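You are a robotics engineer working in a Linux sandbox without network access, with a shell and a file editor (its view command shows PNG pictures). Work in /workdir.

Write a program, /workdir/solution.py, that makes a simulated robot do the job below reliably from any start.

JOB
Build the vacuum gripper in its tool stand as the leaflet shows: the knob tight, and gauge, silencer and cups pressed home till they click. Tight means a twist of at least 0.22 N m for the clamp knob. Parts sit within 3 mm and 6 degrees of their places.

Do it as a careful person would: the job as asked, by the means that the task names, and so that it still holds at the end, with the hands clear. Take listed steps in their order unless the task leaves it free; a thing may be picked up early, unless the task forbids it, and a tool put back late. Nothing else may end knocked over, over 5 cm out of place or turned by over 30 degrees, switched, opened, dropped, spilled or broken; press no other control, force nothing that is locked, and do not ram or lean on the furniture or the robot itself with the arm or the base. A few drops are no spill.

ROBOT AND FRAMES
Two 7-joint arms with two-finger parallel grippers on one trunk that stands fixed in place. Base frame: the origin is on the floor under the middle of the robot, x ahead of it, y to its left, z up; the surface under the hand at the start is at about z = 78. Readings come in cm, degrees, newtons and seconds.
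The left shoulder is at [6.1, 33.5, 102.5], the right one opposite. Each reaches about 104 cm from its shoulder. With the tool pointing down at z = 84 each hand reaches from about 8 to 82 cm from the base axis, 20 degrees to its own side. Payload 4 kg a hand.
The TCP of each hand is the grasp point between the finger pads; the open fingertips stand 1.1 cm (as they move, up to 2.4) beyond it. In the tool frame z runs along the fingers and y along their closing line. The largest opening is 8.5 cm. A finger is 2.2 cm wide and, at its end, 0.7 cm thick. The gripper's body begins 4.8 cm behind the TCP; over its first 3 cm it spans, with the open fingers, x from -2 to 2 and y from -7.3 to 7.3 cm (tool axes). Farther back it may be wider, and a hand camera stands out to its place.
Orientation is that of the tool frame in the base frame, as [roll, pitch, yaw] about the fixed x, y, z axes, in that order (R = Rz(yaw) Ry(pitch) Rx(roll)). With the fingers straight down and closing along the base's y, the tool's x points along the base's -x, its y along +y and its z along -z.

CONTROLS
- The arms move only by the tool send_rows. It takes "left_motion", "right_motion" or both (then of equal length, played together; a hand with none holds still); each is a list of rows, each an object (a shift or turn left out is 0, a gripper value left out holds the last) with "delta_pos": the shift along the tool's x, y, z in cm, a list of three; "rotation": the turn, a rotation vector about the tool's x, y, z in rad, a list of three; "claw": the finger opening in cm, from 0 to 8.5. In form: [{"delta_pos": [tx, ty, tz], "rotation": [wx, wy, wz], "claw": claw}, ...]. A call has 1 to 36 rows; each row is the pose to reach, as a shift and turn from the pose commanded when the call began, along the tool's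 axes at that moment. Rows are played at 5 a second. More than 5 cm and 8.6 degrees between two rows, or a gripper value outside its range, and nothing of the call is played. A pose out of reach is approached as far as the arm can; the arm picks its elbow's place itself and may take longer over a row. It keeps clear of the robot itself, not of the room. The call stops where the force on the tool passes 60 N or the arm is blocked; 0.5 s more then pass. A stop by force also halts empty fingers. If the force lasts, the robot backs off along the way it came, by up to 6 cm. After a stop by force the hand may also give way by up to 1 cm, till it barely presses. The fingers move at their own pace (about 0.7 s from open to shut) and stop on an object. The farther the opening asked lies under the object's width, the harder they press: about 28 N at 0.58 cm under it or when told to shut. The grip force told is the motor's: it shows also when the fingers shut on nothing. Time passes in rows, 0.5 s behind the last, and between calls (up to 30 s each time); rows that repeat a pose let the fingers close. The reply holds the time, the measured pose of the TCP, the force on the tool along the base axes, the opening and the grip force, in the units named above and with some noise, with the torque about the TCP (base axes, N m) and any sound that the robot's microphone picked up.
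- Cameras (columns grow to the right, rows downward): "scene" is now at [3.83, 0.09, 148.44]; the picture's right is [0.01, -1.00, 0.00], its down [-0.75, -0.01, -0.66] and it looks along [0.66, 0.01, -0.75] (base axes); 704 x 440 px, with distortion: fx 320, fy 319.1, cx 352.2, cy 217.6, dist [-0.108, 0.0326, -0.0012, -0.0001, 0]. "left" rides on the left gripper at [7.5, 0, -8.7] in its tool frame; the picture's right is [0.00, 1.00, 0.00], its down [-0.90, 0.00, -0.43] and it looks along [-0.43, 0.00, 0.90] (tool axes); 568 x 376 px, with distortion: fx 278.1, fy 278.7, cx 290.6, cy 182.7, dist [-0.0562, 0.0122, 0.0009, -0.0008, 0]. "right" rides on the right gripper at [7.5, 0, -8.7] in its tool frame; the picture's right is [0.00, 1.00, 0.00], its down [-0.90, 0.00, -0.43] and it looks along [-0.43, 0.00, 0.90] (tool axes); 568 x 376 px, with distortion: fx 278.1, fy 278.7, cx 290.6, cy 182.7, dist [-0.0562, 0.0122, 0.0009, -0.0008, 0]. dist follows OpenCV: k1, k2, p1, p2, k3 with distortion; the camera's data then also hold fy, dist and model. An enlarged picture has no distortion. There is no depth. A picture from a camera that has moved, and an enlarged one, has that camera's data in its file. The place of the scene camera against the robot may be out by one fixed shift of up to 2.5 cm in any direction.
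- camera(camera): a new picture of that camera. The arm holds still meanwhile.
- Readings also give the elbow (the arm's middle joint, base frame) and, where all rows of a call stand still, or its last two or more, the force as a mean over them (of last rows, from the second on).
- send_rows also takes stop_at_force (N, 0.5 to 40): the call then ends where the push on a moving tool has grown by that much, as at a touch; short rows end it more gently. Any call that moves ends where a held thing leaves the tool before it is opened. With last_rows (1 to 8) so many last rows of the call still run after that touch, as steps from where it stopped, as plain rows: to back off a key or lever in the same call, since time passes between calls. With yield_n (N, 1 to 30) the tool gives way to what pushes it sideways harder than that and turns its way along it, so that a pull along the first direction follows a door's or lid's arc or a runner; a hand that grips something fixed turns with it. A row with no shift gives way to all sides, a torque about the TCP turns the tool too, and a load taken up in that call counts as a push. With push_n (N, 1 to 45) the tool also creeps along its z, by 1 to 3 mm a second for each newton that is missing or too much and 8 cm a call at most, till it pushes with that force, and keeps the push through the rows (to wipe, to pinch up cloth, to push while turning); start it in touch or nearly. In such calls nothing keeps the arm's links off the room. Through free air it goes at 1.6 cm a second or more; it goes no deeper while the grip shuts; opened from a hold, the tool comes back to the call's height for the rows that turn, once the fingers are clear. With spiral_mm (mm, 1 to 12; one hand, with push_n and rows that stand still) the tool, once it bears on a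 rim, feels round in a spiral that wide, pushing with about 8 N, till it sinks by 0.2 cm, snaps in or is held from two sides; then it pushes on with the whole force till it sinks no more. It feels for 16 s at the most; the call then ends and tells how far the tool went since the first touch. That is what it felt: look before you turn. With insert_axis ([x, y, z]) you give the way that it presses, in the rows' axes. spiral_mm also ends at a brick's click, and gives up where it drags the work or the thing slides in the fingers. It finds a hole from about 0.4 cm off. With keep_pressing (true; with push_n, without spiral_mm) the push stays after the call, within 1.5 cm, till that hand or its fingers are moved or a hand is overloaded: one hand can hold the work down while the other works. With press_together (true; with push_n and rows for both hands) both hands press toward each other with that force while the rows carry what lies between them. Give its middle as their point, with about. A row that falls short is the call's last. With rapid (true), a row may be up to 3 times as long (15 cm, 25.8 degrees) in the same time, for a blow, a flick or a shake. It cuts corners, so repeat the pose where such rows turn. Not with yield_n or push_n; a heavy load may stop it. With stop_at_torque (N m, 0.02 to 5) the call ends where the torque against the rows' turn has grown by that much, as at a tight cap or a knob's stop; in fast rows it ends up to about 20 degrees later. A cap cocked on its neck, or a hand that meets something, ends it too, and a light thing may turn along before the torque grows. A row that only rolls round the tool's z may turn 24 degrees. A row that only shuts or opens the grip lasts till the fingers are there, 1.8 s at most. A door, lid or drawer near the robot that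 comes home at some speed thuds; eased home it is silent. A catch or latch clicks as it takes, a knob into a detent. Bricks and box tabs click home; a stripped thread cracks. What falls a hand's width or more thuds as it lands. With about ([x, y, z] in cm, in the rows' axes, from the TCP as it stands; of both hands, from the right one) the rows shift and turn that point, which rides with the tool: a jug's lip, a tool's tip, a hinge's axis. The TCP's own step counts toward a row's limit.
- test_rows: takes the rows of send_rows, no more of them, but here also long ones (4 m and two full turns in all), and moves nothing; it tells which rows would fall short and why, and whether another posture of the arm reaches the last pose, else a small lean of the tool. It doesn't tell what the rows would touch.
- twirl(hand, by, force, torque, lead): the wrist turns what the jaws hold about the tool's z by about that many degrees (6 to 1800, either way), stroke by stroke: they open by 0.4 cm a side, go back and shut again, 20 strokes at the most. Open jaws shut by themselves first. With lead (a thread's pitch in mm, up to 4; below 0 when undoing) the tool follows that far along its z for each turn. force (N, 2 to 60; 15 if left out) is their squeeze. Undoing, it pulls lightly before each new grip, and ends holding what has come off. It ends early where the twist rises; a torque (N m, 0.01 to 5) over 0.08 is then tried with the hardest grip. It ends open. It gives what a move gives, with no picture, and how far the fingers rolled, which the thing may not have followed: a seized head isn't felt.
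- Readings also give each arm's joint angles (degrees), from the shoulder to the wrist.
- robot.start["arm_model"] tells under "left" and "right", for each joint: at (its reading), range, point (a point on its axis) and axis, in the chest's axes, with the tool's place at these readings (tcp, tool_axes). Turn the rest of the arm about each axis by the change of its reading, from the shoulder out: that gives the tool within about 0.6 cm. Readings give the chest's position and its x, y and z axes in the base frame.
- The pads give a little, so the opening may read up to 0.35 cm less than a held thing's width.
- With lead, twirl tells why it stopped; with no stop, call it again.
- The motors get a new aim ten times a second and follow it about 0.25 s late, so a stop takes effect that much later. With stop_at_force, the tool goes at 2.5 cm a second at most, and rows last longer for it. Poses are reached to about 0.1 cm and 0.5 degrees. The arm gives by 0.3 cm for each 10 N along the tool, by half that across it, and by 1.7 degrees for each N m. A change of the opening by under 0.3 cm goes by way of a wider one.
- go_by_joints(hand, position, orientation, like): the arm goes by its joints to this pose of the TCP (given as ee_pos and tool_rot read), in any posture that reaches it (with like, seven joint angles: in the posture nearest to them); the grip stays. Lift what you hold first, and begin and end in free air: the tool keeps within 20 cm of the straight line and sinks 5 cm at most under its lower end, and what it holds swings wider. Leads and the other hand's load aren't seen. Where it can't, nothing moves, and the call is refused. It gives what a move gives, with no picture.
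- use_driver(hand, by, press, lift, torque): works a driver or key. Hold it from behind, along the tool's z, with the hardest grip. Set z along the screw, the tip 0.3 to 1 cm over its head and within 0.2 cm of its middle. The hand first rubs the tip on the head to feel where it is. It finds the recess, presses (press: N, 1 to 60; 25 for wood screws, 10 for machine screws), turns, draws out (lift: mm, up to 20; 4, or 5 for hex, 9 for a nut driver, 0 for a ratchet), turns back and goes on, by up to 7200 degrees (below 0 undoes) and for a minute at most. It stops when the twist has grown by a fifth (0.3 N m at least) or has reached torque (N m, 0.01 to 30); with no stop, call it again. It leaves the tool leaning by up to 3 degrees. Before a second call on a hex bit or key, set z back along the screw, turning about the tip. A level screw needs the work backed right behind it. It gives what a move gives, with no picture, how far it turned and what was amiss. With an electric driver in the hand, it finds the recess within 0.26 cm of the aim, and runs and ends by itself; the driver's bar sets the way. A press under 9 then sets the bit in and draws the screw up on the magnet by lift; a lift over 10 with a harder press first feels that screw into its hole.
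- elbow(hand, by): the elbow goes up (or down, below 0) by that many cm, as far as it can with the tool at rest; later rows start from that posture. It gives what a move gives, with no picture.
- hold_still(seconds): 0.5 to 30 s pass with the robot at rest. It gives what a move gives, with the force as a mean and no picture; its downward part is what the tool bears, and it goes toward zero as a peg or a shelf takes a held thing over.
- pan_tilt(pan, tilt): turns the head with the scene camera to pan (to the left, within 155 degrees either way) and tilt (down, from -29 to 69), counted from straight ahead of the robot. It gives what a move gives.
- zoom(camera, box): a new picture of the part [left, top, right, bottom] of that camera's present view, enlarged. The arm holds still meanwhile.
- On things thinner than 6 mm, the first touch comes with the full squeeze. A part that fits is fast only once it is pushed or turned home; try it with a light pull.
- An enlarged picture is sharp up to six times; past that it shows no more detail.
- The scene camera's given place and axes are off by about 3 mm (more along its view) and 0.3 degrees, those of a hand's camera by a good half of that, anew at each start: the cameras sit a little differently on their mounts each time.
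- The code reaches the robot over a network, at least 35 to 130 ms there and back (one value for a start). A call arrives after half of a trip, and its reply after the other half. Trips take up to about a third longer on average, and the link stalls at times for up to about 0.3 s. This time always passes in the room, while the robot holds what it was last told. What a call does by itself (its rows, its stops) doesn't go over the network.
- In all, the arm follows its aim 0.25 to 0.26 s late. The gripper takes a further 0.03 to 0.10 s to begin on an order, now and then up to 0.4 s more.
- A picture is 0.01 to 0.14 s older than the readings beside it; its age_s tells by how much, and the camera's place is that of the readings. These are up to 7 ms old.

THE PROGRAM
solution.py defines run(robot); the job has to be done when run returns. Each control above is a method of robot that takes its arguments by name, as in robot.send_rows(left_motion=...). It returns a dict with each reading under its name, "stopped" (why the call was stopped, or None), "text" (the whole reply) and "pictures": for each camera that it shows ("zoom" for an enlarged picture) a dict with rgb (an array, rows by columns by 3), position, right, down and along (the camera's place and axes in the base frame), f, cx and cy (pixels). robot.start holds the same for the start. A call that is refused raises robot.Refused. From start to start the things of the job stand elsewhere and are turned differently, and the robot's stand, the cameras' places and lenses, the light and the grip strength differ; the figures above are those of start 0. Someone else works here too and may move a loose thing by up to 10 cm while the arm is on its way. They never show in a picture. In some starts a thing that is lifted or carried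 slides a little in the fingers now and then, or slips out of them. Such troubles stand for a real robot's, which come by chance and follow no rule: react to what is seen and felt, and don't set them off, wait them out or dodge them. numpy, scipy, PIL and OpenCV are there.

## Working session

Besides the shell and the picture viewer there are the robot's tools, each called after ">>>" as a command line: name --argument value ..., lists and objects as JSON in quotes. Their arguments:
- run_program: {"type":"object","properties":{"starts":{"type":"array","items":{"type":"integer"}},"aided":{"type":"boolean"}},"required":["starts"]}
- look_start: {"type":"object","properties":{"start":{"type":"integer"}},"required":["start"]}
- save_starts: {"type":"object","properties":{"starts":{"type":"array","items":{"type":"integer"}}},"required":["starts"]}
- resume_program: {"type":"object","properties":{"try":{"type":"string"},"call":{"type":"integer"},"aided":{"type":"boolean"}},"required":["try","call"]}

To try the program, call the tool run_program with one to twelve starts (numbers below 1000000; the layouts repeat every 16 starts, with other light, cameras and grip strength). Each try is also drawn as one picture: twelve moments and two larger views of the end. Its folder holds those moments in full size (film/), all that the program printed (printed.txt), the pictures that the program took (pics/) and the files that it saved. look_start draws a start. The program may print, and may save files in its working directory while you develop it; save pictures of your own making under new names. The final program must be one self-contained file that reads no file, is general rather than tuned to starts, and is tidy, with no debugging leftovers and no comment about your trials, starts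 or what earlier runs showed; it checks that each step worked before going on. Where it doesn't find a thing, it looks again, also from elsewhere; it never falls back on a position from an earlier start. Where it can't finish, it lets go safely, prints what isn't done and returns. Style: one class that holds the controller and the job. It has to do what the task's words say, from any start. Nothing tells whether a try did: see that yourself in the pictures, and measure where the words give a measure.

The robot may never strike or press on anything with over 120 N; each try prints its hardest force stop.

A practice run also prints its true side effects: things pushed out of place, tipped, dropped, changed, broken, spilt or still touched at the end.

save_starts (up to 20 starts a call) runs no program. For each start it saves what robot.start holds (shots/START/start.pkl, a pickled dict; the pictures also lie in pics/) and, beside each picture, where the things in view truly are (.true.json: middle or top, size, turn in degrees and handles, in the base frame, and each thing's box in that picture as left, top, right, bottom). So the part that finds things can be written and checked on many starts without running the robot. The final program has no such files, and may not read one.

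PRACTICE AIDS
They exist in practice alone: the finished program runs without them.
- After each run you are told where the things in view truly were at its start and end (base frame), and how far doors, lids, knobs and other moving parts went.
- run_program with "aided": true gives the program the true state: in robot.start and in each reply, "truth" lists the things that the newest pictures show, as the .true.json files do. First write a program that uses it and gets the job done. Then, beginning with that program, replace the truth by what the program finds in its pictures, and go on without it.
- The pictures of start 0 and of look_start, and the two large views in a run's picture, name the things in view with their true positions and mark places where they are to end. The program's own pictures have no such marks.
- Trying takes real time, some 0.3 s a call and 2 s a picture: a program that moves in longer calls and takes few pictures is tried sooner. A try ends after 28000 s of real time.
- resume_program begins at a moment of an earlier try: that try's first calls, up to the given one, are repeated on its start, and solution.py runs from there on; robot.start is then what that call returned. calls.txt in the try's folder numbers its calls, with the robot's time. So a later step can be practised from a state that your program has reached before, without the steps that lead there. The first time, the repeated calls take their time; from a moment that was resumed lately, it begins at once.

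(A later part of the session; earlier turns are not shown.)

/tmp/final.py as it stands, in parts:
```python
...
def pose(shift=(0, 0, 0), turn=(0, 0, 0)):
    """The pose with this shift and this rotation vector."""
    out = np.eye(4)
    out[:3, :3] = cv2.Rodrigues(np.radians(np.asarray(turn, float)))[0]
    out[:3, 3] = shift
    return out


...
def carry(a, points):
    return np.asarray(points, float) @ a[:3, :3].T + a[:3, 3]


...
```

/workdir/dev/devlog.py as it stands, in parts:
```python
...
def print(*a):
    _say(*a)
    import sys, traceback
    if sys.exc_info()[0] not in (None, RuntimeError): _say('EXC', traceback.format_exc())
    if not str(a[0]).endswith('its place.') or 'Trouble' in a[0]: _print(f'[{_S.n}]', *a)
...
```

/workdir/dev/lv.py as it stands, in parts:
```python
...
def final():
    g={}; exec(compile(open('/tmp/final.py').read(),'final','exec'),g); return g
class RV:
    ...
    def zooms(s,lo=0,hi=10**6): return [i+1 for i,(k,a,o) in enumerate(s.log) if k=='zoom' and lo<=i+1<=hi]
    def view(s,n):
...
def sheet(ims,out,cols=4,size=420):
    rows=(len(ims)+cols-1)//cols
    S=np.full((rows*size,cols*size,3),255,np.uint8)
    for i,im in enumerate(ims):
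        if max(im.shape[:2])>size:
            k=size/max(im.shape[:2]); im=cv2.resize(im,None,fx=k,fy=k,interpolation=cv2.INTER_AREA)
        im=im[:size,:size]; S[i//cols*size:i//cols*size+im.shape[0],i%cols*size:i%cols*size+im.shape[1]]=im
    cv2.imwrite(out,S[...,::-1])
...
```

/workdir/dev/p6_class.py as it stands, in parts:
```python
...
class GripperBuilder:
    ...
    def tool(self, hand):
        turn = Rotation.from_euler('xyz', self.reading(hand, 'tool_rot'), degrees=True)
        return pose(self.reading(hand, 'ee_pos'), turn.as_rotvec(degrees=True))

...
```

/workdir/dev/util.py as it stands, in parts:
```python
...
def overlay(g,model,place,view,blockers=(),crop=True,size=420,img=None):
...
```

```bash
cd /workdir/dev; awk -F'[][ ]' '{n=$2+0; if ((n>=440 && n<=470)) print}' ../runs/023_start157/dev.txt | cut -c1-260; cat lv.py; for d in ../runs/02[23]_*; do echo $d $(grep -B1 "vacuum gauge is in" $d/dev.txt | head -1 | cut -c1-100); done
```

```text
[440 1214s] heard snap
[440 1216s]   insert True err [-0.15  0.02  0.17] F [0.5 0.6 0.7] calls 2
[445 1220s]   locate cup [56.6   1.08 85.91] y133.3 t0.0 moved [ 0.02 -0.03  0.13] m0.94 c0.98
[445 1220s]   host orange [-0.01 -0.05  0.  ] [0.  0.  0.3] 0.96
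[445 1220s]   seat error [0.01 0.05 0.13] y89.7 t0.0
[445 1220s] The suction cup is in its place.
[445 1220s] plan cup right c2.5 hold(0, 0, 2.4) take [ 69.1 -27.1  81.8] y165 lean[0. 0.] -> seat [56.8 11.2 89.2] y-31 lean[0. 0.] (3.6s)
[450 1232s]   locate cup [ 69.15 -27.06  78.49] y-0.0 t0.0 moved [0.08 0.02 0.07] m0.90 c0.99
[450 1232s] plan cup right c1.9 hold(0, 0, 2.4) take [ 69.2 -27.1  81.9] y165 lean[0. 0.] -> seat [56.8 11.2 89.2] y-31 lean[0. 0.] (1.3s)
[458 1250s]   grip [0.03 0.01 0.01] [ 0.  0. -0.] [0.86] w 3.24 31.8
[458 1250s]   host black [-0.02 -0.02  0.  ] [0.  0.  0.3] 0.85
[461 1253s] send_rows {'push_n': 9} ->  {}
[463 1256s] send_rows {'push_n': 9, 'spiral_mm': 3} ->  {'the right tool went since the first touch': [-0.05, 0.03, -0.12]}
[464 1274s]   insert False err [-0.03  0.15 -0.2 ] F [-2.5  0.2  9.5] calls 6
[468 1277s]   grip [-0.05  0.01 -0.04] [ 0.   8.7 -0. ] [0.31 0.4  0.51 0.51 0.52 0.52 0.56] w 3.2 31.4
[468 1277s]   host black [-0.11 -0.01  0.  ] [ 0.   0.  -1.4] 0.83
[468 1277s] plan cup right c1.2 hold(0, 0, 2.4) take [ 69.2 -27.1  81.9] y165 lean[0. 0.] -> seat [56.7 11.4 89.1] y-17 lean[-3. -9.] (0.0s)
"""load views of a run: V = run_views(g, run)"""
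import pickle, re, sys, numpy as np, cv2
sys.path.insert(0,'/workdir/dev')
from util import *
from scipy.spatial.transform import Rotation
def final():
    g={}; exec(compile(open('/tmp/final.py').read(),'final','exec'),g); return g
class RV:
    def __init__(s,g,run):
        s.g=g; s.run='/workdir/runs/'+run
        s.start,s.log=pickle.load(open(s.run+'/log.pkl','rb'))
        s.txt=open(s.run+'/dev.txt').read().splitlines()
        line=[l for l in s.txt if ' calib True' in l][0]
        arr=[np.array([float(x) for x in a.split(',')]) for a in re.findall(r'array\(\[([^\]]*)\]\)',line)]
        s.mount={}
        for i,h in enumerate(('left','right')):
            m=g['MOUNT']@g['pose'](turn=arr[2*i+1]); m[:3,3]=arr[2*i]; s.mount[h]=m
        s.floor=float(line.split('floor')[1]); s.bal={}
        s.files=dict(zip(s.zooms(),sorted(glob.glob(s.run+'/pics/*_zoom.png'),key=lambda f:int(os.path.basename(f).split('_')[0]))))
        for h in ('left','right'):
            n=next(i+1 for i,(k,a,o) in enumerate(s.log) if k=='zoom' and a['camera']==h and a['box'][3]-a['box'][1]>300 and abs(a['box'][1])<1e-6 and abs(a['box'][0]-56.8)<.01); s.view(n)
    def state(s,n):
        for k,a,o in s.log[:n][::-1]:
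            if isinstance(o,dict) and 'left_ee_pos' in o: return o
        return s.start
    def zooms(s,lo=0,hi=10**6): return [i+1 for i,(k,a,o) in enumerate(s.log) if k=='zoom' and lo<=i+1<=hi]
    def view(s,n):
        g=s.g; k,a,o=s.log[n-1]; h=a['camera']; st=s.state(n)
        pic=dict(o['pictures']['zoom']); pic['rgb']=cv2.imread(s.files[n])[...,::-1].copy()
        v=g['view_of'](pic); v.rgb=pic['rgb']; v.hand=h
        if h not in s.bal:
            t=np.median(v.image[:v.size[1]//2].reshape(-1,3),0); s.bal[h]=np.float32(g['TABLE_COLOUR']*t[1]/t)
        tool=np.eye(4); tool[:3,3]=st[h+'_ee_pos']; tool[:3,:3]=v.pose[:3,:3]@g['MOUNT'][:3,:3].T
        v.tool,v.pose,v.balance=tool,tool@s.mount[h],s.bal[h]
        v.width=st[h+'_width']; v.blockers=[(g['hand_model'](round(float(v.width),1),False),tool)]
        return v
def sheet(ims,out,cols=4,size=420):
    rows=(len(ims)+cols-1)//cols
    S=np.full((rows*size,cols*size,3),255,np.uint8)
    for i,im in enumerate(ims):
        if max(im.shape[:2])>size:
            k=size/max(im.shape[:2]); im=cv2.resize(im,None,fx=k,fy=k,interpolation=cv2.INTER_AREA)
        im=im[:size,:size]; S[i//cols*size:i//cols*size+im.shape[0],i%cols*size:i%cols*size+im.shape[1]]=im
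    cv2.imwrite(out,S[...,::-1])
class Done(Exception): pass
class Replay:
    class Refused(Exception): pass
    def __init__(s,run,upto=10**9):
        s.run='/workdir/runs/'+run; s.start,s.log=pickle.load(open(s.run+'/log.pkl','rb')); s.n=0; s.upto=upto
        zs=[i+1 for i,(k,a,o) in enumerate(s.log) if k=='zoom']
        s.files=dict(zip(zs,sorted(glob.glob(s.run+'/pics/*_zoom.png'),key=lambda f:int(os.path.basename(f).split('_')[0]))))
    def __getattr__(s,k):
        def f(**a):
            if s.n>=min(s.upto,len(s.log)): raise Done('end')
            kk,aa,o=s.log[s.n]; s.n+=1
            if kk!=k: raise Done(f'diverged at {s.n}: {k} vs {kk}')
            if isinstance(o,str): raise s.Refused(o)
            if k=='zoom':
                o=dict(o); p=dict(o['pictures']['zoom']); p['rgb']=cv2.imread(s.files[s.n])[...,::-1].copy(); o['pictures']={'zoom':p}
            return o
        return f
def station(g,b,vs,x,y):
    for v in vs: v.free=g['free_pixels'](v)
    pts=g['relief'](vs[0],vs[1:],b.floor)
    b.overviews[round(x/10),round(y/10)]=vs[0]
    s=Bag(at=np.array([x,y]),views=vs,points=pts[pts[:,2]>b.floor+0.7])
    stale=g['in_core'](s,b.clutter)&(b.clutter[:,2]<b.floor+7); b.clutter=np.vstack([b.clutter[~stale],np.c_[s.points,g['unit'](s.points-vs[0].pose[:3,3])]]); b.trays=s.trays=g['trays_among'](b.clutter[:,:3],b.floor)
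    return s
def surveyed(g,run,least=0.95):
    """builder with the survey of a logged run digested"""
    r=RV(g,run); b=g['GripperBuilder'](Replay(run)); b.floor=r.floor; b.rv=r
    for h in b.hands: h.mount=r.mount[h.name]; h.balance=r.bal[h.name]
    line=[l for l in r.txt if ' calib True' in l][0]
    n=int(line[1:].split()[0]); m=re.search(r'True \[([^\]]*)\] y(\S+)',line)
    st=g['thing_of'](g['STAND'],g['pose']([float(x) for x in m[1].split()],(0,0,float(m[2]))),np.inf); st.seat=True
    b.things=[st]; b.built={'stand':st}
    zs=r.zooms()[:18] if int(run[:3])<20 else r.zooms(n+1)[:18]
    for i,(x,y) in enumerate(g['STATIONS']):
        b.digest(station(g,b,[r.view(n) for n in zs[3*i:3*i+3]][::-1],x,y),g['LEAFLET'],least)
    return b
../runs/022_start150 [268 702s] seat error [-0.09 0.02 0.2 ] y0.0 t1.2
../runs/022_start151 [230 589s] seat error [-0.03 0.03 0.17] y-5.1 t0.0
../runs/022_start152 [277 667s] seat error [0.06 0.03 0.2 ] y-0.2 t0.0
../runs/022_start154 [246 624s] seat error [-0. 0. 0.04] y-0.4 t0.0
../runs/023_start153 [267 697s] seat error [ 0.01 -0. 0.08] y-179.8 t0.0
../runs/023_start155 [250 624s] seat error [0. 0.01 0.11] y-0.1 t0.0
../runs/023_start157 [321 922s] seat error [0. 0.01 0.1 ] y0.2 t0.0
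../runs/023_start158 [238 604s] seat error [-0.01 0. 0.1 ] y-0.1 t0.0
```

```bash
cd /workdir/dev; cat > t33.py <<'E'
from lv import *
g=final(); r=RV(g,'023_start157')
for n in range(455,470):
    k,a,o=r.log[n-1]
    if 'right_ee_pos' in o: print(n,k,{q:v for q,v in a.items() if 'motion' not in q},o['right_ee_pos'],o['right_tool_rot'],o['right_contact_force'],o['right_moment'],o['right_width'],o.get('heard'),(o['stopped'] or '')[:60])
zs=r.zooms(455,490); print(zs)
sheet([r.view(n).rgb for n in zs],'/tmp/a.png',2,568)
E
python3 t33.py
```

```text
455 send_rows {'stop_at_force': 12} [69.14, -27.17, 83.31] [-179.9, 0.3, -15.1] [0.3, 0.2, -0.2] [-0.01, 0.05, 0.01] 3.24 None 
457 send_rows {} [56.84, 11.17, 91.6] [180.0, 0.4, 148.7] [0.4, 0.1, 0.8] [-0.02, -0.03, 0.02] 3.24 None 
459 send_rows {'stop_at_force': 8} [56.89, 11.18, 90.41] [180.0, 0.3, 149.3] [-0.8, 0.1, -0.6] [0.0, -0.01, 0.0] 3.2 None 
460 send_rows {'stop_at_force': 8} [56.79, 11.15, 90.16] [179.8, 0.2, 149.3] [-0.6, -0.1, 1.9] [0.01, 0.0, 0.02] 3.2 None stopped in row 5 (right hand): the force on the tool changed
461 send_rows {'push_n': 9, 'insert_axis': [0.00453278655281716, -9.807062475133282e-05, 0.999989722061291]} [56.74, 11.31, 90.05] [179.5, 0.2, 149.4] [-2.2, -0.2, 8.8] [0.02, 0.08, 0.04] 3.2 None 
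462 send_rows {'stop_at_force': 8} [56.79, 11.09, 89.12] [179.9, 0.4, 149.2] [-0.6, -1.4, 2.3] [-0.06, -0.01, -0.01] 3.2 None stopped in row 5 (right hand): the force on the tool changed
463 send_rows {'push_n': 9, 'insert_axis': [0.00453278655281716, -9.807062475133282e-05, 0.999989722061291], 'spiral_mm': 3} [56.76, 11.19, 89.02] [179.2, 0.5, 151.1] [-1.4, 0.2, 7.6] [-0.06, 0.06, 0.02] 3.2 None 
464 send_rows {'stop_at_force': 8} [56.75, 11.26, 88.94] [179.6, 0.5, 150.7] [-2.5, 0.2, 9.5] [-0.04, 0.05, 0.05] 3.2 None 
465 send_rows {'stop_at_force': 12} [56.86, 10.94, 89.57] [179.7, 0.6, 150.4] [1.8, -1.3, -1.3] [-0.07, -0.07, 0.01] 3.2 None 
467 send_rows {} [56.66, 11.33, 91.86] [179.8, 0.2, 149.1] [-0.2, 0.8, -0.6] [-0.04, -0.02, 0.02] 3.2 None 
[458, 468, 471, 475, 485]
```

View /tmp/a.png

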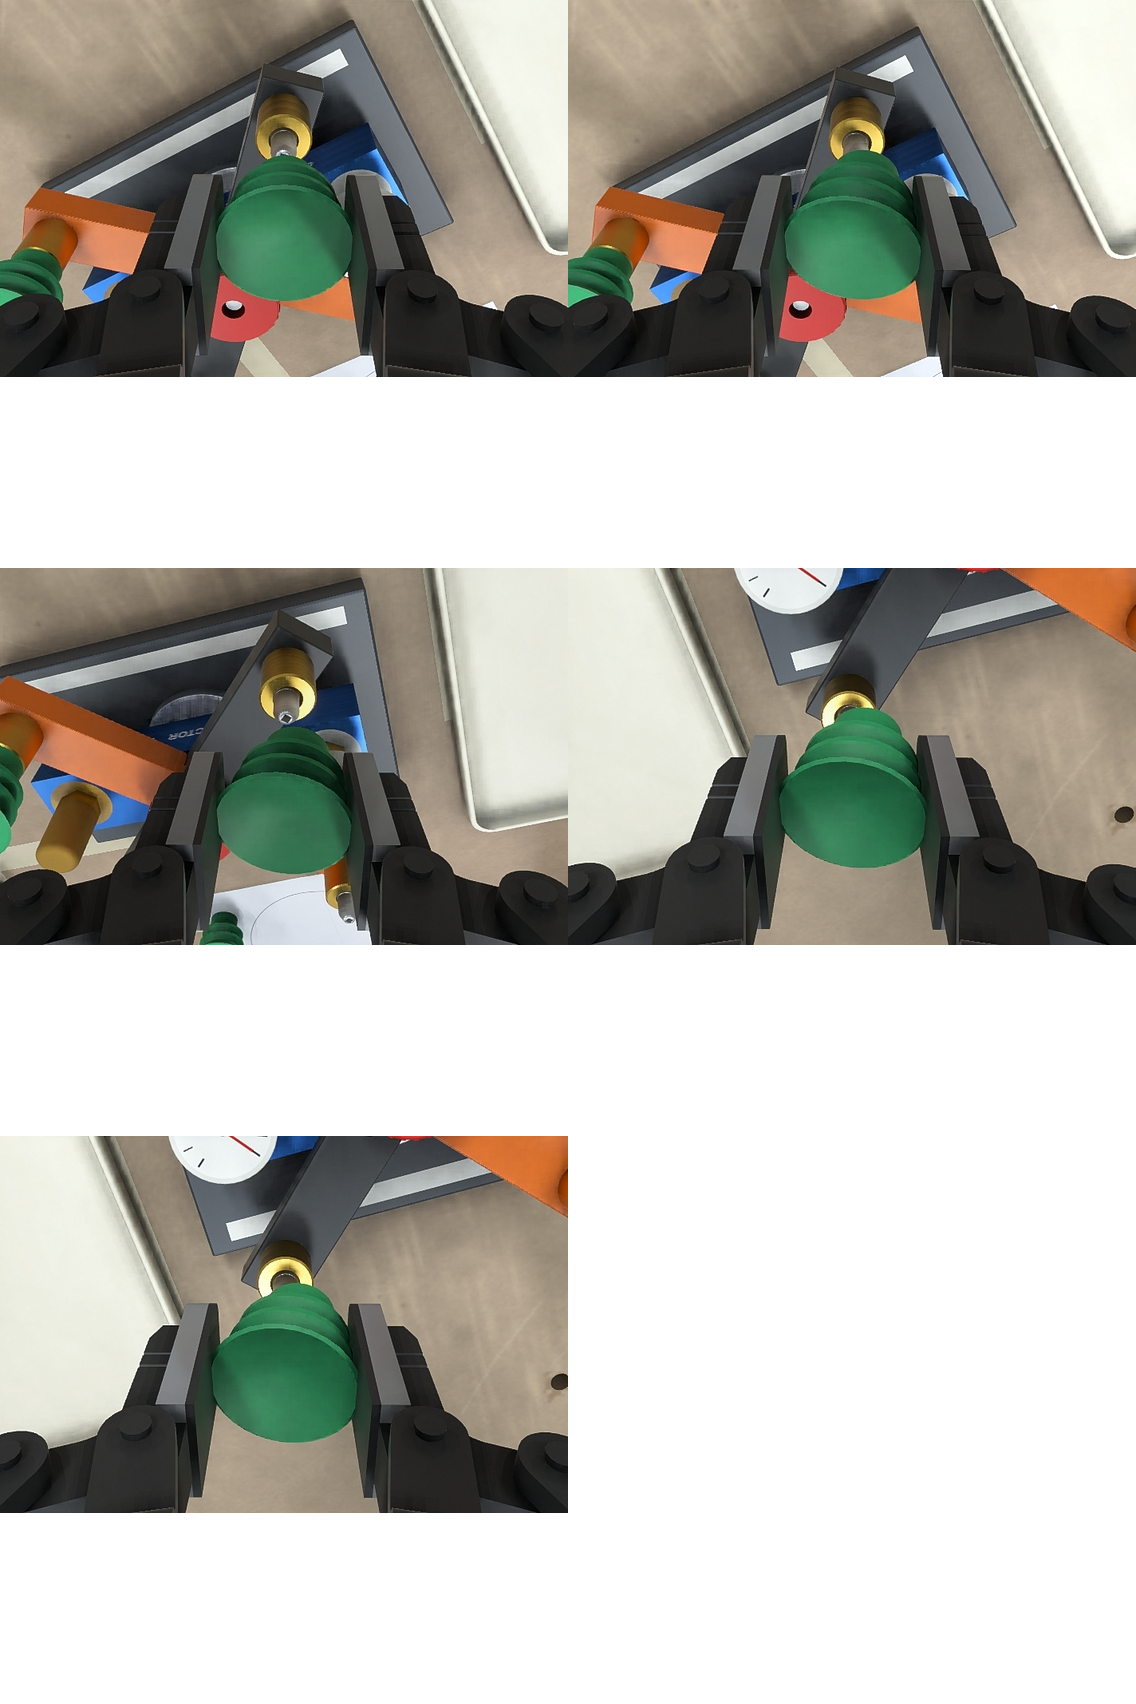

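```bash
cd /workdir/dev; cat p3_fit.py | sed -n 1,149p; grep -n "def overlay" -A14 util.py
```

```text
# ------------------------------------------------------------------------------------ pictures


def view_of(picture):
    """A picture without distortion, with its camera and its colour gradients."""
    axes = Rotation.from_matrix(np.c_[picture['right'], picture['down'], picture['along']])
    image = cv2.GaussianBlur(picture['rgb'].astype(np.float32), (0, 0), 0.8)
    slopes = [cv2.Scharr(image, -1, 1, 0) / 32, cv2.Scharr(image, -1, 0, 1) / 32]
    return Bag(pose=pose(picture['position'], axes.as_rotvec(degrees=True)), f=picture['f'], image=image,
               centre=np.array([picture['cx'], picture['cy']]), size=np.array(image.shape[1::-1]), slopes=slopes,
               grain=1.5 * float(np.median(np.linalg.norm(slopes[0][::4, ::4], axis=2))), blockers=[], tints={})


def project(view, points):
    local = carry(inverse(view.pose), points)
    return view.centre + view.f * local[..., :2] / np.maximum(local[..., 2:], 0.1)


def sample(image, pixels):
    """The image's values at an (n, m, 2) array of pixels; 0 outside of it."""
    return cv2.remap(image, pixels.astype(np.float32), None, cv2.INTER_LINEAR)


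def in_sight(view, points, blockers):
    """Which points are in the picture and behind none of the blockers, given as (model, pose)."""
    pixels = project(view, points)
    seen = ((pixels > 4) & (pixels < view.size - 5)).all(1)
    for model, place in [*view.blockers, *blockers]:
        back = inverse(place)
        eye, local = carry(back, view.pose[:3, 3]), carry(back, points)
        rays = unit(local - eye)
        near = seen & (np.linalg.norm(np.cross(rays, model.middle - eye), axis=1) < model.radius + 0.1)
        if near.any():
            seen[near] = ~hidden(model, eye, local[near], 0.0)
    return seen


def visible_edges(model, place, view, blockers):
    edges = edges_from(model, carry(inverse(place), view.pose[:3, 3]))
    return edges[in_sight(view, carry(place, edges[:, :3]), blockers)]


def match_edges(edges, place, view, reach):
    """Seeks each edge point within reach (cm) across its edge. Gives the offsets found (cm), their
    weights, and the direction in space along which each offset lies."""
    points = carry(place, edges[:, :3])
    tangents = edges[:, 3:6] @ place[:3, :3].T
    pixels = project(view, points)
    along = project(view, points + 0.01 * tangents) - pixels
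    across = unit(along) @ np.array([[0, 1], [-1, 0]])
    local = carry(inverse(view.pose), points)
    scale = view.f / local[:, 2]
    span = max(reach * scale.mean(), 1.6)
    steps = np.arange(-np.ceil(2 * span) - 1, np.ceil(2 * span) + 2) / 2
    slopes = [sample(image, pixels[:, None] + steps[:, None] * across[:, None]) for image in view.slopes]
    a, b = across[:, :1, None], across[:, 1:, None]
    strength = np.linalg.norm(slopes[0] * a + slopes[1] * b, axis=2)
    aslant = np.linalg.norm(slopes[1] * a - slopes[0] * b, axis=2)
    low, mid, high = strength[:, :-2], strength[:, 1:-1], strength[:, 2:]
    clear = np.maximum(mid - 1.5 * aslant[:, 1:-1] - view.grain, 0)
    merit = (mid >= low) * (mid > high) * clear / (clear + 4)
    rows = np.arange(len(edges))
    best = (merit * np.exp(-(steps[1:-1] / span) ** 2)).argmax(1)
    low, mid, high = low[rows, best], mid[rows, best], high[rows, best]
    offset = steps[best + 1] + 0.25 * (high - low) / np.maximum(2 * mid - low - high, 1e-6)
    ways = np.c_[across, -(across * local[:, :2]).sum(1) / local[:, 2]] @ view.pose[:3, :3].T
    length = edges[:, 6] * np.linalg.norm(along, axis=1) / (0.01 * scale)
    return Bag(points=points, ways=ways, offset=offset / scale, merit=merit[rows, best], length=length,
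               span=span / scale.mean(), pixel=1 / scale.mean())


def equations(match, about):
    """Weighted linear equations of the match for a small shift and turn (radians) in the frame about."""
    ways = match.ways @ about[:3, :3]
    rows = np.c_[ways, np.cross(carry(inverse(about), match.points), ways)]
    trust = match.merit * match.length / (1 + (match.offset / (0.35 * match.span)) ** 2) ** 2
    weight = np.sqrt(trust) / (0.004 + 0.5 * match.pixel)
    return rows * weight[:, None], match.offset * weight


def solve(system):
    """The least-squares solution of several blocks of linear equations."""
    return np.linalg.lstsq(*[np.concatenate(blocks) for blocks in zip(*system)], rcond=None)[0]


def agreement(model, place, views, blockers=(), within=0.015):
    """The share of the visible edges' length that the pictures show where the model has it."""
    edges = [visible_edges(model, place, view, blockers) for view in views]
    matches = [match_edges(e, place, view, 2 * within) for e, view in zip(edges, views) if len(e)]
    found = sum(m.length @ (np.minimum(m.merit * 3, 1) * (np.abs(m.offset) < within + m.pixel)) for m in matches)
    return found / max(sum(m.length.sum() for m in matches), 3.0)


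def fit(model, place, views, slack, blockers=(), reach=0.3, axes=None):
    """Moves the model till its edges lie on the pictures' edges; gives its pose and the agreement. slack
    holds how far the given pose may be off: three shifts and three turns about the model's middle, along
    the model's own axes unless others are given."""
    centre = pose(model.middle, (0, 0, 0) if axes is None else turn_of(inverse(place) @ axes))
    stiffness = 1 / np.r_[slack[:3], np.radians(slack[3:])]
    first = place
    for level in np.geomspace(reach, 0.03, 4):
        edges = [visible_edges(model, place, view, blockers) for view in views]
        for _ in range(3):
            matches = [match_edges(e, place, v, level) for e, v in zip(edges, views) if len(e)]
            back = inverse(place @ centre) @ first @ centre
            system = [equations(m, place @ centre) for m in matches]
            system.append((np.diag(stiffness), stiffness * np.r_[back[:3, 3], np.radians(turn_of(back))]))
            step = solve(system)
            place = place @ centre @ pose(step[:3], np.degrees(step[3:])) @ inverse(centre)
    return place, agreement(model, place, views, blockers)


def guess_mount(model, place, views, rise):
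    """First guesses for fit_mount, from how far the thing seems shifted in each of the views."""
    def merit(shift):
        match = match_edges(edges, shifted(place, shift), view, 0.1)
        return match.merit @ match.length

    steps, system = np.arange(-0.9, 1, 0.15), [(np.diag([0.01, 0.01, 0.15 / rise, 0.05, 0.05]), np.zeros(5))]
    for view in views:
        view.pose = view.tool @ MOUNT
        edges, across = visible_edges(model, place, view, []), view.pose[:3, :2].T
        if len(edges):
            system.append((np.c_[across, -np.eye(2)], across @ max(corners(steps, steps, (0,)), key=merit)))
    step = solve(system)
    return shifted(place, step[:3]), MOUNT @ pose((*step[3:], 0))


def fit_mount(model, first, views, rise):
    """Fits a level thing's pose, whose height may be off by rise, and the camera's mount on the hand
    together, from views at several hand poses."""
    stiffness = 1 / np.r_[5, 5, rise, np.radians([0.01, 0.01, 20]), 0.15, 0.15, 0.3, np.radians([0.2, 0.2, 0.2])]
    place, mount = guess_mount(model, first, views, rise)
    for level in np.repeat([0.3, 0.2, 0.12, 0.08, 0.05, 0.04], 4):
        backs = inverse(place) @ first, inverse(mount) @ MOUNT
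        back = np.concatenate([np.r_[b[:3, 3], np.radians(turn_of(b))] for b in backs])
        system = [(np.diag(stiffness), stiffness * back)]
        for view in views:
            view.pose = view.tool @ mount
            edges = visible_edges(model, place, view, [])
            if len(edges):
                match = match_edges(edges, place, view, level)
                rows, offsets = equations(match, place)
                system.append((np.c_[rows, -equations(match, view.pose)[0]], offsets))
        step = solve(system)
        place, mount = place @ pose(step[:3], np.degrees(step[3:6])), mount @ pose(step[6:9], np.degrees(step[9:]))
    return place, mount


15:def overlay(g,model,place,view,blockers=(),crop=True,size=420,img=None):
16-    e=g['visible_edges'](model,place,view,list(blockers))
17-    px=g['project'](view,g['carry'](place,e[:,:3])) if len(e) else np.zeros((0,2))
18-    im=view.rgb if img is None else img
19-    allp=g['project'](view,g['carry'](place,model.corners))
20-    lo=np.clip(allp.min(0)-15,0,view.size-20).astype(int); hi=np.clip(allp.max(0)+15,lo+20,view.size).astype(int)
21-    if not crop: lo=np.array([0,0]); hi=view.size
22-    k=size/max(hi-lo)
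23-    im=cv2.resize(np.ascontiguousarray(im[lo[1]:hi[1],lo[0]:hi[0]]),None,fx=k,fy=k,interpolation=cv2.INTER_CUBIC)
24-    for p in (px-lo+0.5)*k-0.5: cv2.circle(im,(int(p[0]*16),int(p[1]*16)),14,(255,0,255),-1,cv2.LINE_AA,4)
25-    return im
26-import json
27-def kind_of(name): return name.split()[-1] if 'arm' not in name else name.split()[0]
28-def truth_of(n): return [dict(t,kind=kind_of(t['name'])) for t in json.load(open(f'/workdir/shots/{n%16}/pics/000_scene.true.json'))['things']]
29-def survey_views(g,run,tag='zoom'):
```

```bash
cd /workdir/dev; cat > t33.py <<'E'
from lv import *
np.set_printoptions(suppress=True,precision=2)
g=final(); r=RV(g,'023_start157'); M=g['MODELS']; pose=g['pose']; carry=g['carry']
print(r.floor); ims=[]
for n in (458,468,475):
    v=r.view(n)
    best=[]
    for yaw in (-44,-46,-48,-50):
        P=pose((61.88,6.0,r.floor+4.6),(0,0,yaw))
        p,m=g['fit'](M['black'],P,[v],(0.1,0.1,0.002,0.01,0.01,1),[],0.2); best.append((m,p))
        print(n,yaw,round(m,2),p[:3,3],round(g['heading'](p),1),carry(p,(-7.2,0,4.2)))
    p=max(best,key=lambda b:b[0])[1]
    im=v.rgb.copy()
    o=overlay(g,M['black'],p,v,size=900,crop=False); ims.append(o[:450,230:680])
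    print('tool',v.tool[:3,3])
sheet(ims,'/tmp/a.png',3,450)
E
python3 t33.py; grep "host black\|host orange\|insert\|plan cup.*(\|plan sleeve" ../runs/023_start157/dev.txt | cut -c1-170 | sed -n 12,60p
```

```text
77.987
458 -44 0.42 [61.81  5.98 82.59] -45.8 [56.79 11.14 86.79]
458 -46 0.43 [61.81  5.98 82.59] -45.8 [56.79 11.14 86.79]
458 -48 0.25 [61.86  6.04 82.59] -46.9 [56.95 11.3  86.79]
458 -50 0.17 [61.83  6.   82.59] -49.8 [57.19 11.5  86.79]
tool [56.84 11.17 91.6 ]
468 -44 0.11 [61.91  6.02 82.59] -44.1 [56.73 11.03 86.79]
468 -46 0.41 [61.72  6.05 82.59] -47.3 [56.84 11.34 86.79]
468 -48 0.28 [61.85  5.97 82.59] -47.7 [57.01 11.3  86.79]
468 -50 0.12 [61.92  6.04 82.59] -49.3 [57.23 11.5  86.79]
tool [56.66 11.33 91.86]
475 -44 0.25 [61.9   6.   82.59] -44.2 [56.74 11.02 86.79]
475 -46 0.64 [61.89  5.99 82.59] -46.7 [56.95 11.22 86.79]
475 -48 0.61 [61.82  5.96 82.59] -47.6 [56.96 11.27 86.79]
475 -50 0.13 [61.84  5.96 82.59] -49.4 [57.16 11.43 86.79]
tool [57.1  11.27 92.44]
[346 997s] plan sleeve left c3.7 hold(0, 0, 1.0) take [52.7  6.3 81. ] y180 lean[-0. -0.] -> seat [67.1 10.9 86.8] y58 lean[0. 0.] (7.5s)
[354 1019s]   host orange [-0.03  0.03  0.  ] [0.  0.  0.3] 0.91
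[356 1024s]   insert True err [ 0.27  0.11 -0.04] F [2.8 0.2 5.9] calls 2
[361 1029s]   host orange [0.02 0.02 0.  ] [ 0.   0.  -0.2] 0.89
[361 1029s] plan sleeve right c5.7 hold(0, 0, 1.0) take [ 59.6 -18.1  81. ] y-45 lean[-0. -0.] -> seat [56.6  1.1 86.8] y-32 lean[0. 0.] (25.6s)
[368 1066s] plan sleeve right c2.6 hold(0, 0, 1.0) take [ 59.5 -17.9  81.2] y-45 lean[-0.  0.] -> seat [56.6  1.1 86.8] y148 lean[0. 0.] (9.5s)
[377 1092s]   host orange [-0.01 -0.06  0.  ] [0. 0. 0.] 0.93
[379 1097s]   insert True err [-0.   -0.1   0.01] F [-0.8 -0.1  1.4] calls 2
[384 1101s]   host orange [ 0.01 -0.    0.  ] [0.  0.  0.6] 0.94
[384 1101s] plan sleeve right c3.0 hold(0, 0, 1.0) take [ 53.4 -18.9  81.2] y150 lean[0. 0.] -> seat [56.9 11.2 86.8] y-107 lean[0. 0.] (11.7s)
[390 1120s] plan sleeve right c3.0 hold(0, 0, 1.0) take [ 53.4 -18.9  81.3] y150 lean[-0. -0.] -> seat [56.9 11.2 86.8] y163 lean[0. 0.] (11.4s)
[398 1144s]   host black [0.02 0.01 0.  ] [0. 0. 1.] 0.93
[400 1149s]   insert True err [-0.05  0.08  0.  ] F [-1.6 -0.3  5.4] calls 2
[405 1154s]   host black [-0.01  0.02  0.  ] [ 0.   0.  -0.1] 0.94
[405 1154s] plan sleeve right c3.8 hold(0, 0, 1.0) take [ 61.7 -31.5  81.2] y135 lean[-4. -3.] -> seat [66.7  0.8 86.8] y-166 lean[ 1. -5.] (2.7s)
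[410 1163s] plan sleeve right c3.8 hold(0, 0, 1.0) take [ 61.7 -31.4  81.3] y135 lean[-4. -4.] -> seat [66.7  0.8 86.8] y-166 lean[ 1. -5.] (3.1s)
[418 1179s]   host black [-0.01 -0.02  0.  ] [ 0.   0.  -0.2] 0.82
[420 1184s]   insert True err [ 0.27 -0.01 -0.07] F [-0.2  0.   5.6] calls 2
[425 1189s]   host black [0.01 0.02 0.  ] [0.  0.  0.1] 0.87
[425 1189s] plan cup right c0.1 hold(0, 0, 2.4) take [ 59.6 -25.7  81.8] y165 lean[0. 0.] -> seat [56.7  1.  89.2] y-61 lean[0. 0.] (2.0s)
[430 1197s] plan cup right c0.0 hold(0, 0, 2.4) take [ 59.6 -25.6  81.9] y165 lean[-0. -0.] -> seat [56.7  1.  89.2] y-61 lean[0. 0.] (0.6s)
[438 1213s]   host orange [-0.01  0.05  0.  ] [ 0.   0.  -0.5] 0.93
[440 1216s]   insert True err [-0.15  0.02  0.17] F [0.5 0.6 0.7] calls 2
[445 1220s]   host orange [-0.01 -0.05  0.  ] [0.  0.  0.3] 0.96
[445 1220s] plan cup right c2.5 hold(0, 0, 2.4) take [ 69.1 -27.1  81.8] y165 lean[0. 0.] -> seat [56.8 11.2 89.2] y-31 lean[0. 0.] (3.6s)
[450 1232s] plan cup right c1.9 hold(0, 0, 2.4) take [ 69.2 -27.1  81.9] y165 lean[0. 0.] -> seat [56.8 11.2 89.2] y-31 lean[0. 0.] (1.3s)
[458 1250s]   host black [-0.02 -0.02  0.  ] [0.  0.  0.3] 0.85
[464 1274s]   insert False err [-0.03  0.15 -0.2 ] F [-2.5  0.2  9.5] calls 6
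[468 1277s]   host black [-0.11 -0.01  0.  ] [ 0.   0.  -1.4] 0.83
[468 1277s] plan cup right c1.2 hold(0, 0, 2.4) take [ 69.2 -27.1  81.9] y165 lean[0. 0.] -> seat [56.7 11.4 89.1] y-17 lean[-3. -9.] (0.0s)
[471 1286s]   host black [-0.01 -0.01  0.  ] [0.  0.  0.3] 0.81
[471 1286s] plan cup right c0.7 hold(0, 0, 2.4) take [ 69.2 -27.1  81.9] y165 lean[0. 0.] -> seat [57.1 11.3 90. ] y163 lean[-2. -6.] (0.0s)
[475 1301s]   host black [-0.01  0.02  0.  ] [ 0.   0.  -0.4] 0.89
[481 1318s]   insert False err [-0.46  0.6  -0.77] F [ 3.3 -2.7 -0.7] calls 6
[485 1321s]   host black [ 0.05 -0.01  0.  ] [ 0.   0.  -0.1] 0.9
[491 1342s]   insert False err [-0.27  0.56 -0.83] F [ 1.8 -1.5 -1.1] calls 6
[504 1364s] plan cup right c0.9 hold(0, 0, 2.4) take [48.3 -0.6 81.5] y-30 lean[0. 0.] -> seat [56.9 11.3 89.2] y-33 lean[0. 0.] (0.9s)
[509 1382s] plan cup right c0.9 hold(0, 0, 2.4) take [48.3 -0.5 81.5] y-45 lean[-0. -0.] -> seat [56.9 11.3 89.2] y-48 lean[0. 0.] (0.6s)
[517 1395s]   host black [0.09 0.05 0.  ] [ 0.   0.  -0.6] 0.87
[519 1399s]   insert True err [0.02 0.13 0.19] F [-0.7  0.3  0.4] calls 2
[524 1403s]   host black [0.03 0.01 0.  ] [ 0.   0.  -0.3] 0.9
[524 1403s] plan cup right c5.0 hold(0, 0, 2.4) take [ 69.3 -18.2  81.8] y-165 lean[ 1. -5.] -> seat [66.6  0.6 89.2] y-153 lean[ 2. -4.] (2.5s)
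[529 1413s] plan cup right c3.8 hold(0, 0, 2.4) take [ 69.4 -18.2  82. ] y-165 lean[ 1. -5.] -> seat [66.6  0.6 89.2] y-153 lean[ 2. -4.] (1.7s)
[537 1427s]   host black [ 0.01 -0.01  0.  ] [0. 0. 0.] 0.82
[539 1431s]   insert True err [0.11 0.04 0.17] F [0.4 0.8 0.4] calls 2
[544 1435s]   host black [ 0.02 -0.02  0.  ] [ 0.   0.  -0.5] 0.84
[544 1435s] plan cup right c13.9 hold(0, 0, 2.4) take [77.3  0.5 82.2] y-165 lean[  4. -14.] -> seat [66.6 10.7 90. ] y-151 lean[  7. -13.] (3.0s)
[549 1443s] plan cup right c11.9 hold(0, 0, 2.4) take [77.4  0.7 81.5] y-180 lean[ -0. -20.] -> seat [66.7 10.9 89.2] y-166 lean[  5. -19.] (1.1s)
[557 1456s]   host orange [-0.01 -0.05  0.  ] [ 0.   0.  -1.1] 0.93
```

View /tmp/a.png

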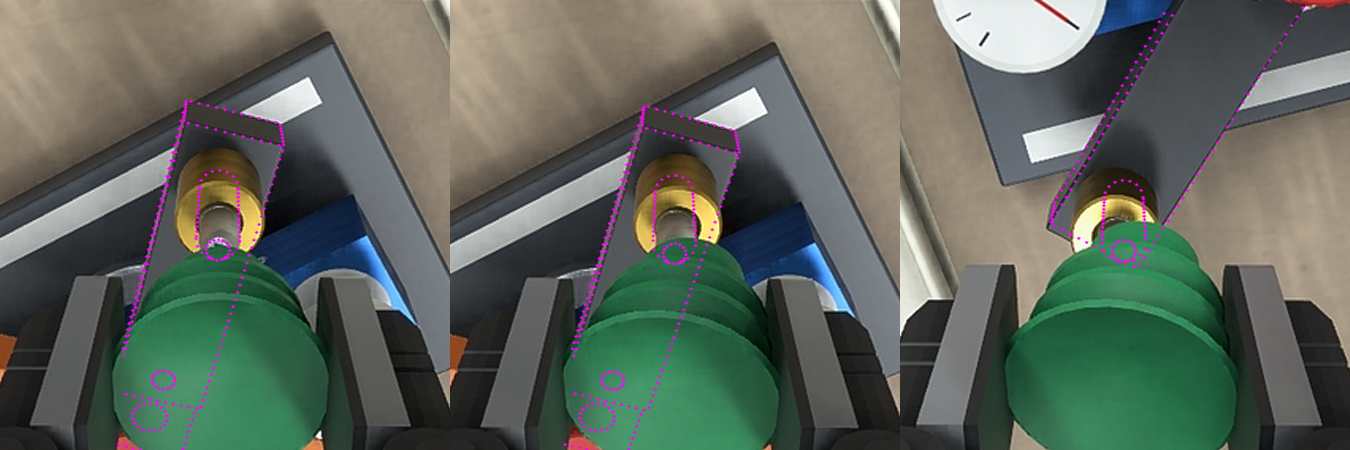

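```bash
cd /workdir/dev; cat p1_shapes.py p4_stereo.py; cat mk.sh
```

```text
# -------------------------------------------------------------------------------------- shapes


def circle(radius, z, at=(0, 0), count=24):
    a = (np.arange(count) + 0.5) * 2 * np.pi / count
    return np.c_[at[0] + radius * np.cos(a), at[1] + radius * np.sin(a), np.full(count, z)]


def ring(radius, z, at=(0, 0), faces=((0, 0), (0, 0))):
    """A round edge. Each row holds a point, its tangent, the length that it stands for and, for an edge
    that shows only as an outline, the normals of its two faces (given here as outward and upward part)."""
    count = int(np.clip(radius * 40, 16, 72))
    points = circle(radius, z, at, count)
    outward = unit(points - [at[0], at[1], z])
    normals = [out * outward + up * UP for out, up in faces]
    return Bag(edges=np.c_[points, np.cross(UP, outward), np.full(count, 2 * np.pi * radius / count), *normals])


def line(a, b):
    a, b = np.array(a, float), np.array(b, float)
    length = np.linalg.norm(b - a)
    count = int(np.clip(length * 5, 3, 36))
    points = a + np.outer((np.arange(count) + 0.5) / count, b - a)
    return np.c_[points, np.tile((b - a) / length, (count, 1)), np.full(count, length / count), np.zeros((count, 6))]


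def frame(xs, ys, z):
    """The four edges of a level rectangle."""
    c = [(xs[0], ys[0], z), (xs[1], ys[0], z), (xs[1], ys[1], z), (xs[0], ys[1], z)]
    return Bag(edges=np.vstack([line(c[i - 1], c[i]) for i in range(4)]))


def corners(xs, ys, zs):
    return np.array([(x, y, z) for x in xs for y in ys for z in zs], float)


def brick(colour, xs, ys, zs):
    uprights = [line((x, y, zs[0]), (x, y, zs[1])) for x in xs for y in ys]
    edges = np.vstack([frame(xs, ys, z).edges for z in zs] + uprights)
    return Bag(colour=colour, corners=corners(xs, ys, zs), edges=edges)


def turned(colour, profile, at=(0, 0), rims=()):
    """A convex body of revolution from (radius, z) pairs; rims lists the pairs that are sharp edges."""
    flanks = [(*at, *a, *b) for a, b in zip(profile, profile[1:])]
    faces = [(0, -1)] + [(z1 - z0, r0 - r1) for _, _, r0, z0, r1, z1 in flanks] + [(0, 1)]
    rings = [ring(r, z, at) if i in rims else ring(r, z, at, faces[i:i + 2]) for i, (r, z) in enumerate(profile)]
    return Bag(colour=colour, corners=np.vstack([circle(r, z, at) for r, z in profile]), flanks=flanks,
               edges=np.vstack([r.edges for r in rings]))


def nut(colour, radius, zs):
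    """A six-sided body. Its edges are faint, so they count for less than their length."""
    rims = [circle(radius, z, count=6) for z in zs]
    edges = [line(rim[i - 1], rim[i]) for rim in rims for i in range(6)] + [line(a, b) for a, b in zip(*rims)]
    return Bag(colour=colour, corners=np.vstack(rims), edges=np.vstack(edges) * np.r_[np.ones(6), 0.35, np.ones(6)])


def plain(colour, points):
    """A convex body that hides and blocks, but whose edges are not looked for."""
    return Bag(colour=colour, corners=np.asarray(points, float))


def mark(colour, points):
    """Paint that tells which way round a part is."""
    return Bag(colour=colour, spots=points)


def planes_of(points):
    equations = ConvexHull(points).equations
    return equations[np.unique(equations.round(4), axis=0, return_index=True)[1]]


def skin_of(points, spacing):
    """Evenly strewn points on the hull of a convex body."""
    triangles = points[ConvexHull(points).simplices]
    sides = triangles[:, 1:] - triangles[:, :1]
    areas = np.cumsum(np.linalg.norm(np.cross(sides[:, 0], sides[:, 1]), axis=1) / 2)
    count = max(int(areas[-1] / spacing ** 2), 8)
    which = np.searchsorted(areas, (np.arange(count) + 0.5) * areas[-1] / count)
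    uv = np.outer(np.arange(1, count + 1), [0.7548777, 0.5698403]) % 1
    uv = np.where(uv.sum(1, keepdims=True) > 1, 1 - uv, uv)
    return triangles[which, 0] + np.einsum('nk,nkd->nd', uv, sides[which])


def shape(*pieces):
    """Joins bodies, edges and marks into one model."""
    bodies = [p for p in pieces if hasattr(p, 'corners')]
    hulls = [planes_of(b.corners) for b in bodies]
    coats = [(b.colour, skin_of(b.corners, 0.4)) for b in bodies]
    every = np.vstack([b.corners for b in bodies])
    middle = (every.min(0) + every.max(0)) / 2
    return Bag(planes=np.vstack(hulls), first=np.cumsum([0] + [len(h) for h in hulls[:-1]]),
               edges=np.vstack([getattr(p, 'edges', np.zeros((0, 13))) for p in pieces]),
               flanks=np.array([f for p in pieces for f in getattr(p, 'flanks', [])]).reshape(-1, 6),
               coats=[(colour, points) for colour, points in coats if colour],
               marks=[(p.colour, p.spots) for p in pieces if hasattr(p, 'spots')],
               skin=np.vstack([points for _, points in coats] + [every[ConvexHull(every).vertices]]),
               corners=every, middle=middle, radius=np.linalg.norm(every - middle, axis=1).max())


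def distance(model, points):
    """About how far the points (in the model's frame) are from it; below 0 inside."""
    heights = points @ model.planes[:, :3].T + model.planes[:, 3]
    return np.maximum.reduceat(heights, model.first, axis=1).min(1)


def hidden(model, eye, points, margin=-0.015):
    """Which points the model, grown by the margin, hides from the eye (all in the model's frame)."""
    normals = model.planes[:, :3].astype(np.float32)
    room = (margin - model.planes[:, 3] - normals @ eye).astype(np.float32)
    rate = (points - eye).astype(np.float32) @ normals.T
    share = room / np.where(np.abs(rate) < 1e-7, 1e-7, rate)
    enter = np.maximum.reduceat(np.where(rate < 0, share, 0), model.first, axis=1)
    leave = np.minimum.reduceat(np.where(rate >= 0, share, 1), model.first, axis=1)
    return (np.maximum(enter, 0) < np.minimum(leave, 1)).any(1)


def edges_from(model, eye):
    """The model's edges and outlines that can be seen from the eye."""
    rays = model.edges[:, :3] - eye
    found = [model.edges[(rays * model.edges[:, 7:10]).sum(1) * (rays * model.edges[:, 10:]).sum(1) <= 0]]
    for x, y, r0, z0, r1, z1 in model.flanks:
        out, up = z1 - z0, r0 - r1
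        cosine = (out * r0 - up * (eye[2] - z0)) / (out * np.hypot(eye[0] - x, eye[1] - y) + 1e-9)
        if abs(cosine) < 1:
            for a in np.arctan2(eye[1] - y, eye[0] - x) + np.arccos(cosine) * np.array([-1, 1]):
                found.append(line(*[(x + r * np.cos(a), y + r * np.sin(a), z) for r, z in ((r0, z0), (r1, z1))]))
    edges = np.vstack(found)
    return edges[~hidden(model, eye, edges[:, :3])]


def rays_of(view, pixels):
    """The directions in which the camera sees these pixels."""
    return np.concatenate([(pixels - view.centre) / view.f, np.ones_like(pixels[..., :1])], -1) @ view.pose[:3, :3].T


def on_level(view, pixels, z):
    """The points at height z that the camera sees at these pixels."""
    rays = rays_of(view, np.asarray(pixels, float))
    return view.pose[:3, 3] + rays * ((z - view.pose[2, 3]) / np.minimum(rays[..., 2], -0.1))[..., None]


def free_pixels(view):
    """1 where the view shows no part of the hand and is not at its border, else 0."""
    coarse = np.stack(np.meshgrid(*[np.arange(0, s, 4.0) for s in view.size]), -1)
    (model, tool), = view.blockers
    eye = carry(inverse(tool), view.pose[:3, 3])
    covered = hidden(model, eye, eye + 30 * rays_of(view, coarse.reshape(-1, 2)) @ tool[:3, :3], 0.3)
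    free = cv2.resize(1 - covered.reshape(coarse.shape[:2]).astype(np.float32), tuple(view.size)) > 0.99
    return cv2.erode(free.astype(np.float32), np.ones((5, 5)), borderValue=0)


def relief(first, others, floor):
    """Points in space on the edges that the first view shows, found by sweeping a level plane upward
    till the other views agree with it."""
    def smooth(image):
        return cv2.GaussianBlur(image, (0, 0), 2.0)

    def detail(view):
        log = np.log(view.image + 20)
        fine = log - cv2.GaussianBlur(log, (0, 0), 2.5)
        return np.dstack([fine / np.sqrt(smooth((fine ** 2).sum(2)) + 0.01 ** 2)[..., None], view.free])

    own, details = detail(first), [detail(view) for view in others]
    above = first.pose[2, 3] - floor
    base = max(np.linalg.norm(view.pose[:3, 3] - first.pose[:3, 3]) for view in others)
    heights = first.pose[2, 3] - 1 / np.arange(1 / (above + 1.5), 1 / (0.5 * above), 1 / (first.f * base))
    box = np.array([[0, 0], [1, 0], [1, 0.5], [0, 0.5]]) * first.size
    textured = (smooth((own[..., :3] ** 2).sum(2)) > 0.7) & (first.free > 0)
    textured &= cv2.Canny(*[np.int16(16 * s) for s in first.slopes], 16 * (2 + first.grain), 16 * (3 + first.grain)) > 0
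    costs = np.ones((len(heights), textured.sum()), np.float32)
    for cost, z in zip(costs, heights):
        total, count = 0.1, 0.1
        for view, image in zip(others, details):
            warp = cv2.getPerspectiveTransform(*np.float32([project(view, on_level(first, box, z)), box]))
            error = cv2.warpPerspective(image, warp, tuple(first.size)) - own
            valid = error[..., 3][textured] > -0.01
            total += valid * smooth(cv2.transform(error * error, np.ones((1, 4))))[textured]
            count += valid
        cost[:] = np.where(count > 2, total / count, 1 if z > floor + 7 else total / count + 0.05)
    best = costs[1:-1].argmin(0) + 1
    low, mid, high = [np.take_along_axis(costs, (best + i)[None], 0)[0] for i in (-1, 0, 1)]
    rival = np.where(np.abs(np.arange(len(heights))[:, None] - best) > 3, costs, 9).min(0)
    z = np.interp(best + (low - high) / np.maximum(2 * (low + high - 2 * mid), 1e-6), np.arange(len(heights)), heights)
    sure = (mid < 0.28) & (rival > 2 * mid + 0.05)
    points = on_level(first, np.argwhere(textured)[sure, ::-1], z[sure])
    return points[cKDTree(points).query_ball_point(points, 1.0, return_length=True) > 9]


def off_rim(tray, points):
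    """How far the points are outside of the middle of the tray's wall, seen from above."""
    return (np.abs(carry(inverse(tray), points)[:, :2]) - TRAY_HALF).max(1)


def rim_of(tray):
    """Points along the inner and the outer edge of the tray's rim."""
    halves = [TRAY_HALF + side * TRAY_WALL / 2 for side in (-1, 1)]
    quarters = [np.linspace(start, half, 50) for half in halves for start in np.diag(half)]
    flat = np.vstack([np.vstack(quarters) * (x, y) for x in (-1, 1) for y in (-1, 1)])
    return carry(tray, np.c_[flat, np.full(len(flat), TRAY_HEIGHT)])


def trays_among(points, floor):
    """The poses of the trays whose rims show among the points."""
    def tray(terms):
        return pose((*terms[:2], floor), (0, 0, terms[2]))

    low = points[np.abs(points[:, 2] - floor - TRAY_HEIGHT) < 0.5]
    cells, patch = corners(np.arange(20, 100, 1 / 3), np.arange(-70, 70, 1 / 3), (0,)), np.arange(-56, 57) / 3
    away = cKDTree(low[:, :2]).query(cells[:, :2], distance_upper_bound=1.5)[0].reshape(240, 420)
    near, patch, scores, found = np.exp(-(away / 0.4) ** 2), corners(patch, patch, (0,)), [], []
    for yaw in range(0, 180, 2):
        outline = (np.abs(off_rim(spin(yaw), patch)) < 1 / 6).reshape(113, 113)
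        scores.append(cv2.filter2D(np.float32(near), -1, outline / outline.sum(), borderType=cv2.BORDER_CONSTANT))
    scores = np.reshape(scores, (90, -1))
    while scores.max() > 0.62:
        half_yaw, cell = np.unravel_index(scores.argmax(), scores.shape)
        start = np.r_[cells[cell, :2], 2 * half_yaw]
        rim = low[np.abs(off_rim(tray(start), low)) < 0.8]
        found.append(tray(least_squares(lambda terms: off_rim(tray(terms), rim), start, loss='cauchy', f_scale=0.2).x))
        scores[:, np.linalg.norm(cells - cells[cell], axis=1) < 20] = 0
    return found


#!/bin/bash
# mk.sh [final] : build solution.py
cd /workdir/dev
cat p0_head.py p1_shapes.py p2_parts.py p2b_table.py p3_fit.py p4_stereo.py p4b_find.py p5_arm.py p6_class.py > /tmp/final.py
if [ "$1" = final ]; then cp /tmp/final.py ../solution.py; else cat /tmp/final.py devlog.py $1 > ../solution.py; fi
python3 -c "exec(open('/workdir/solution.py').read())" && wc -l ../solution.py
```

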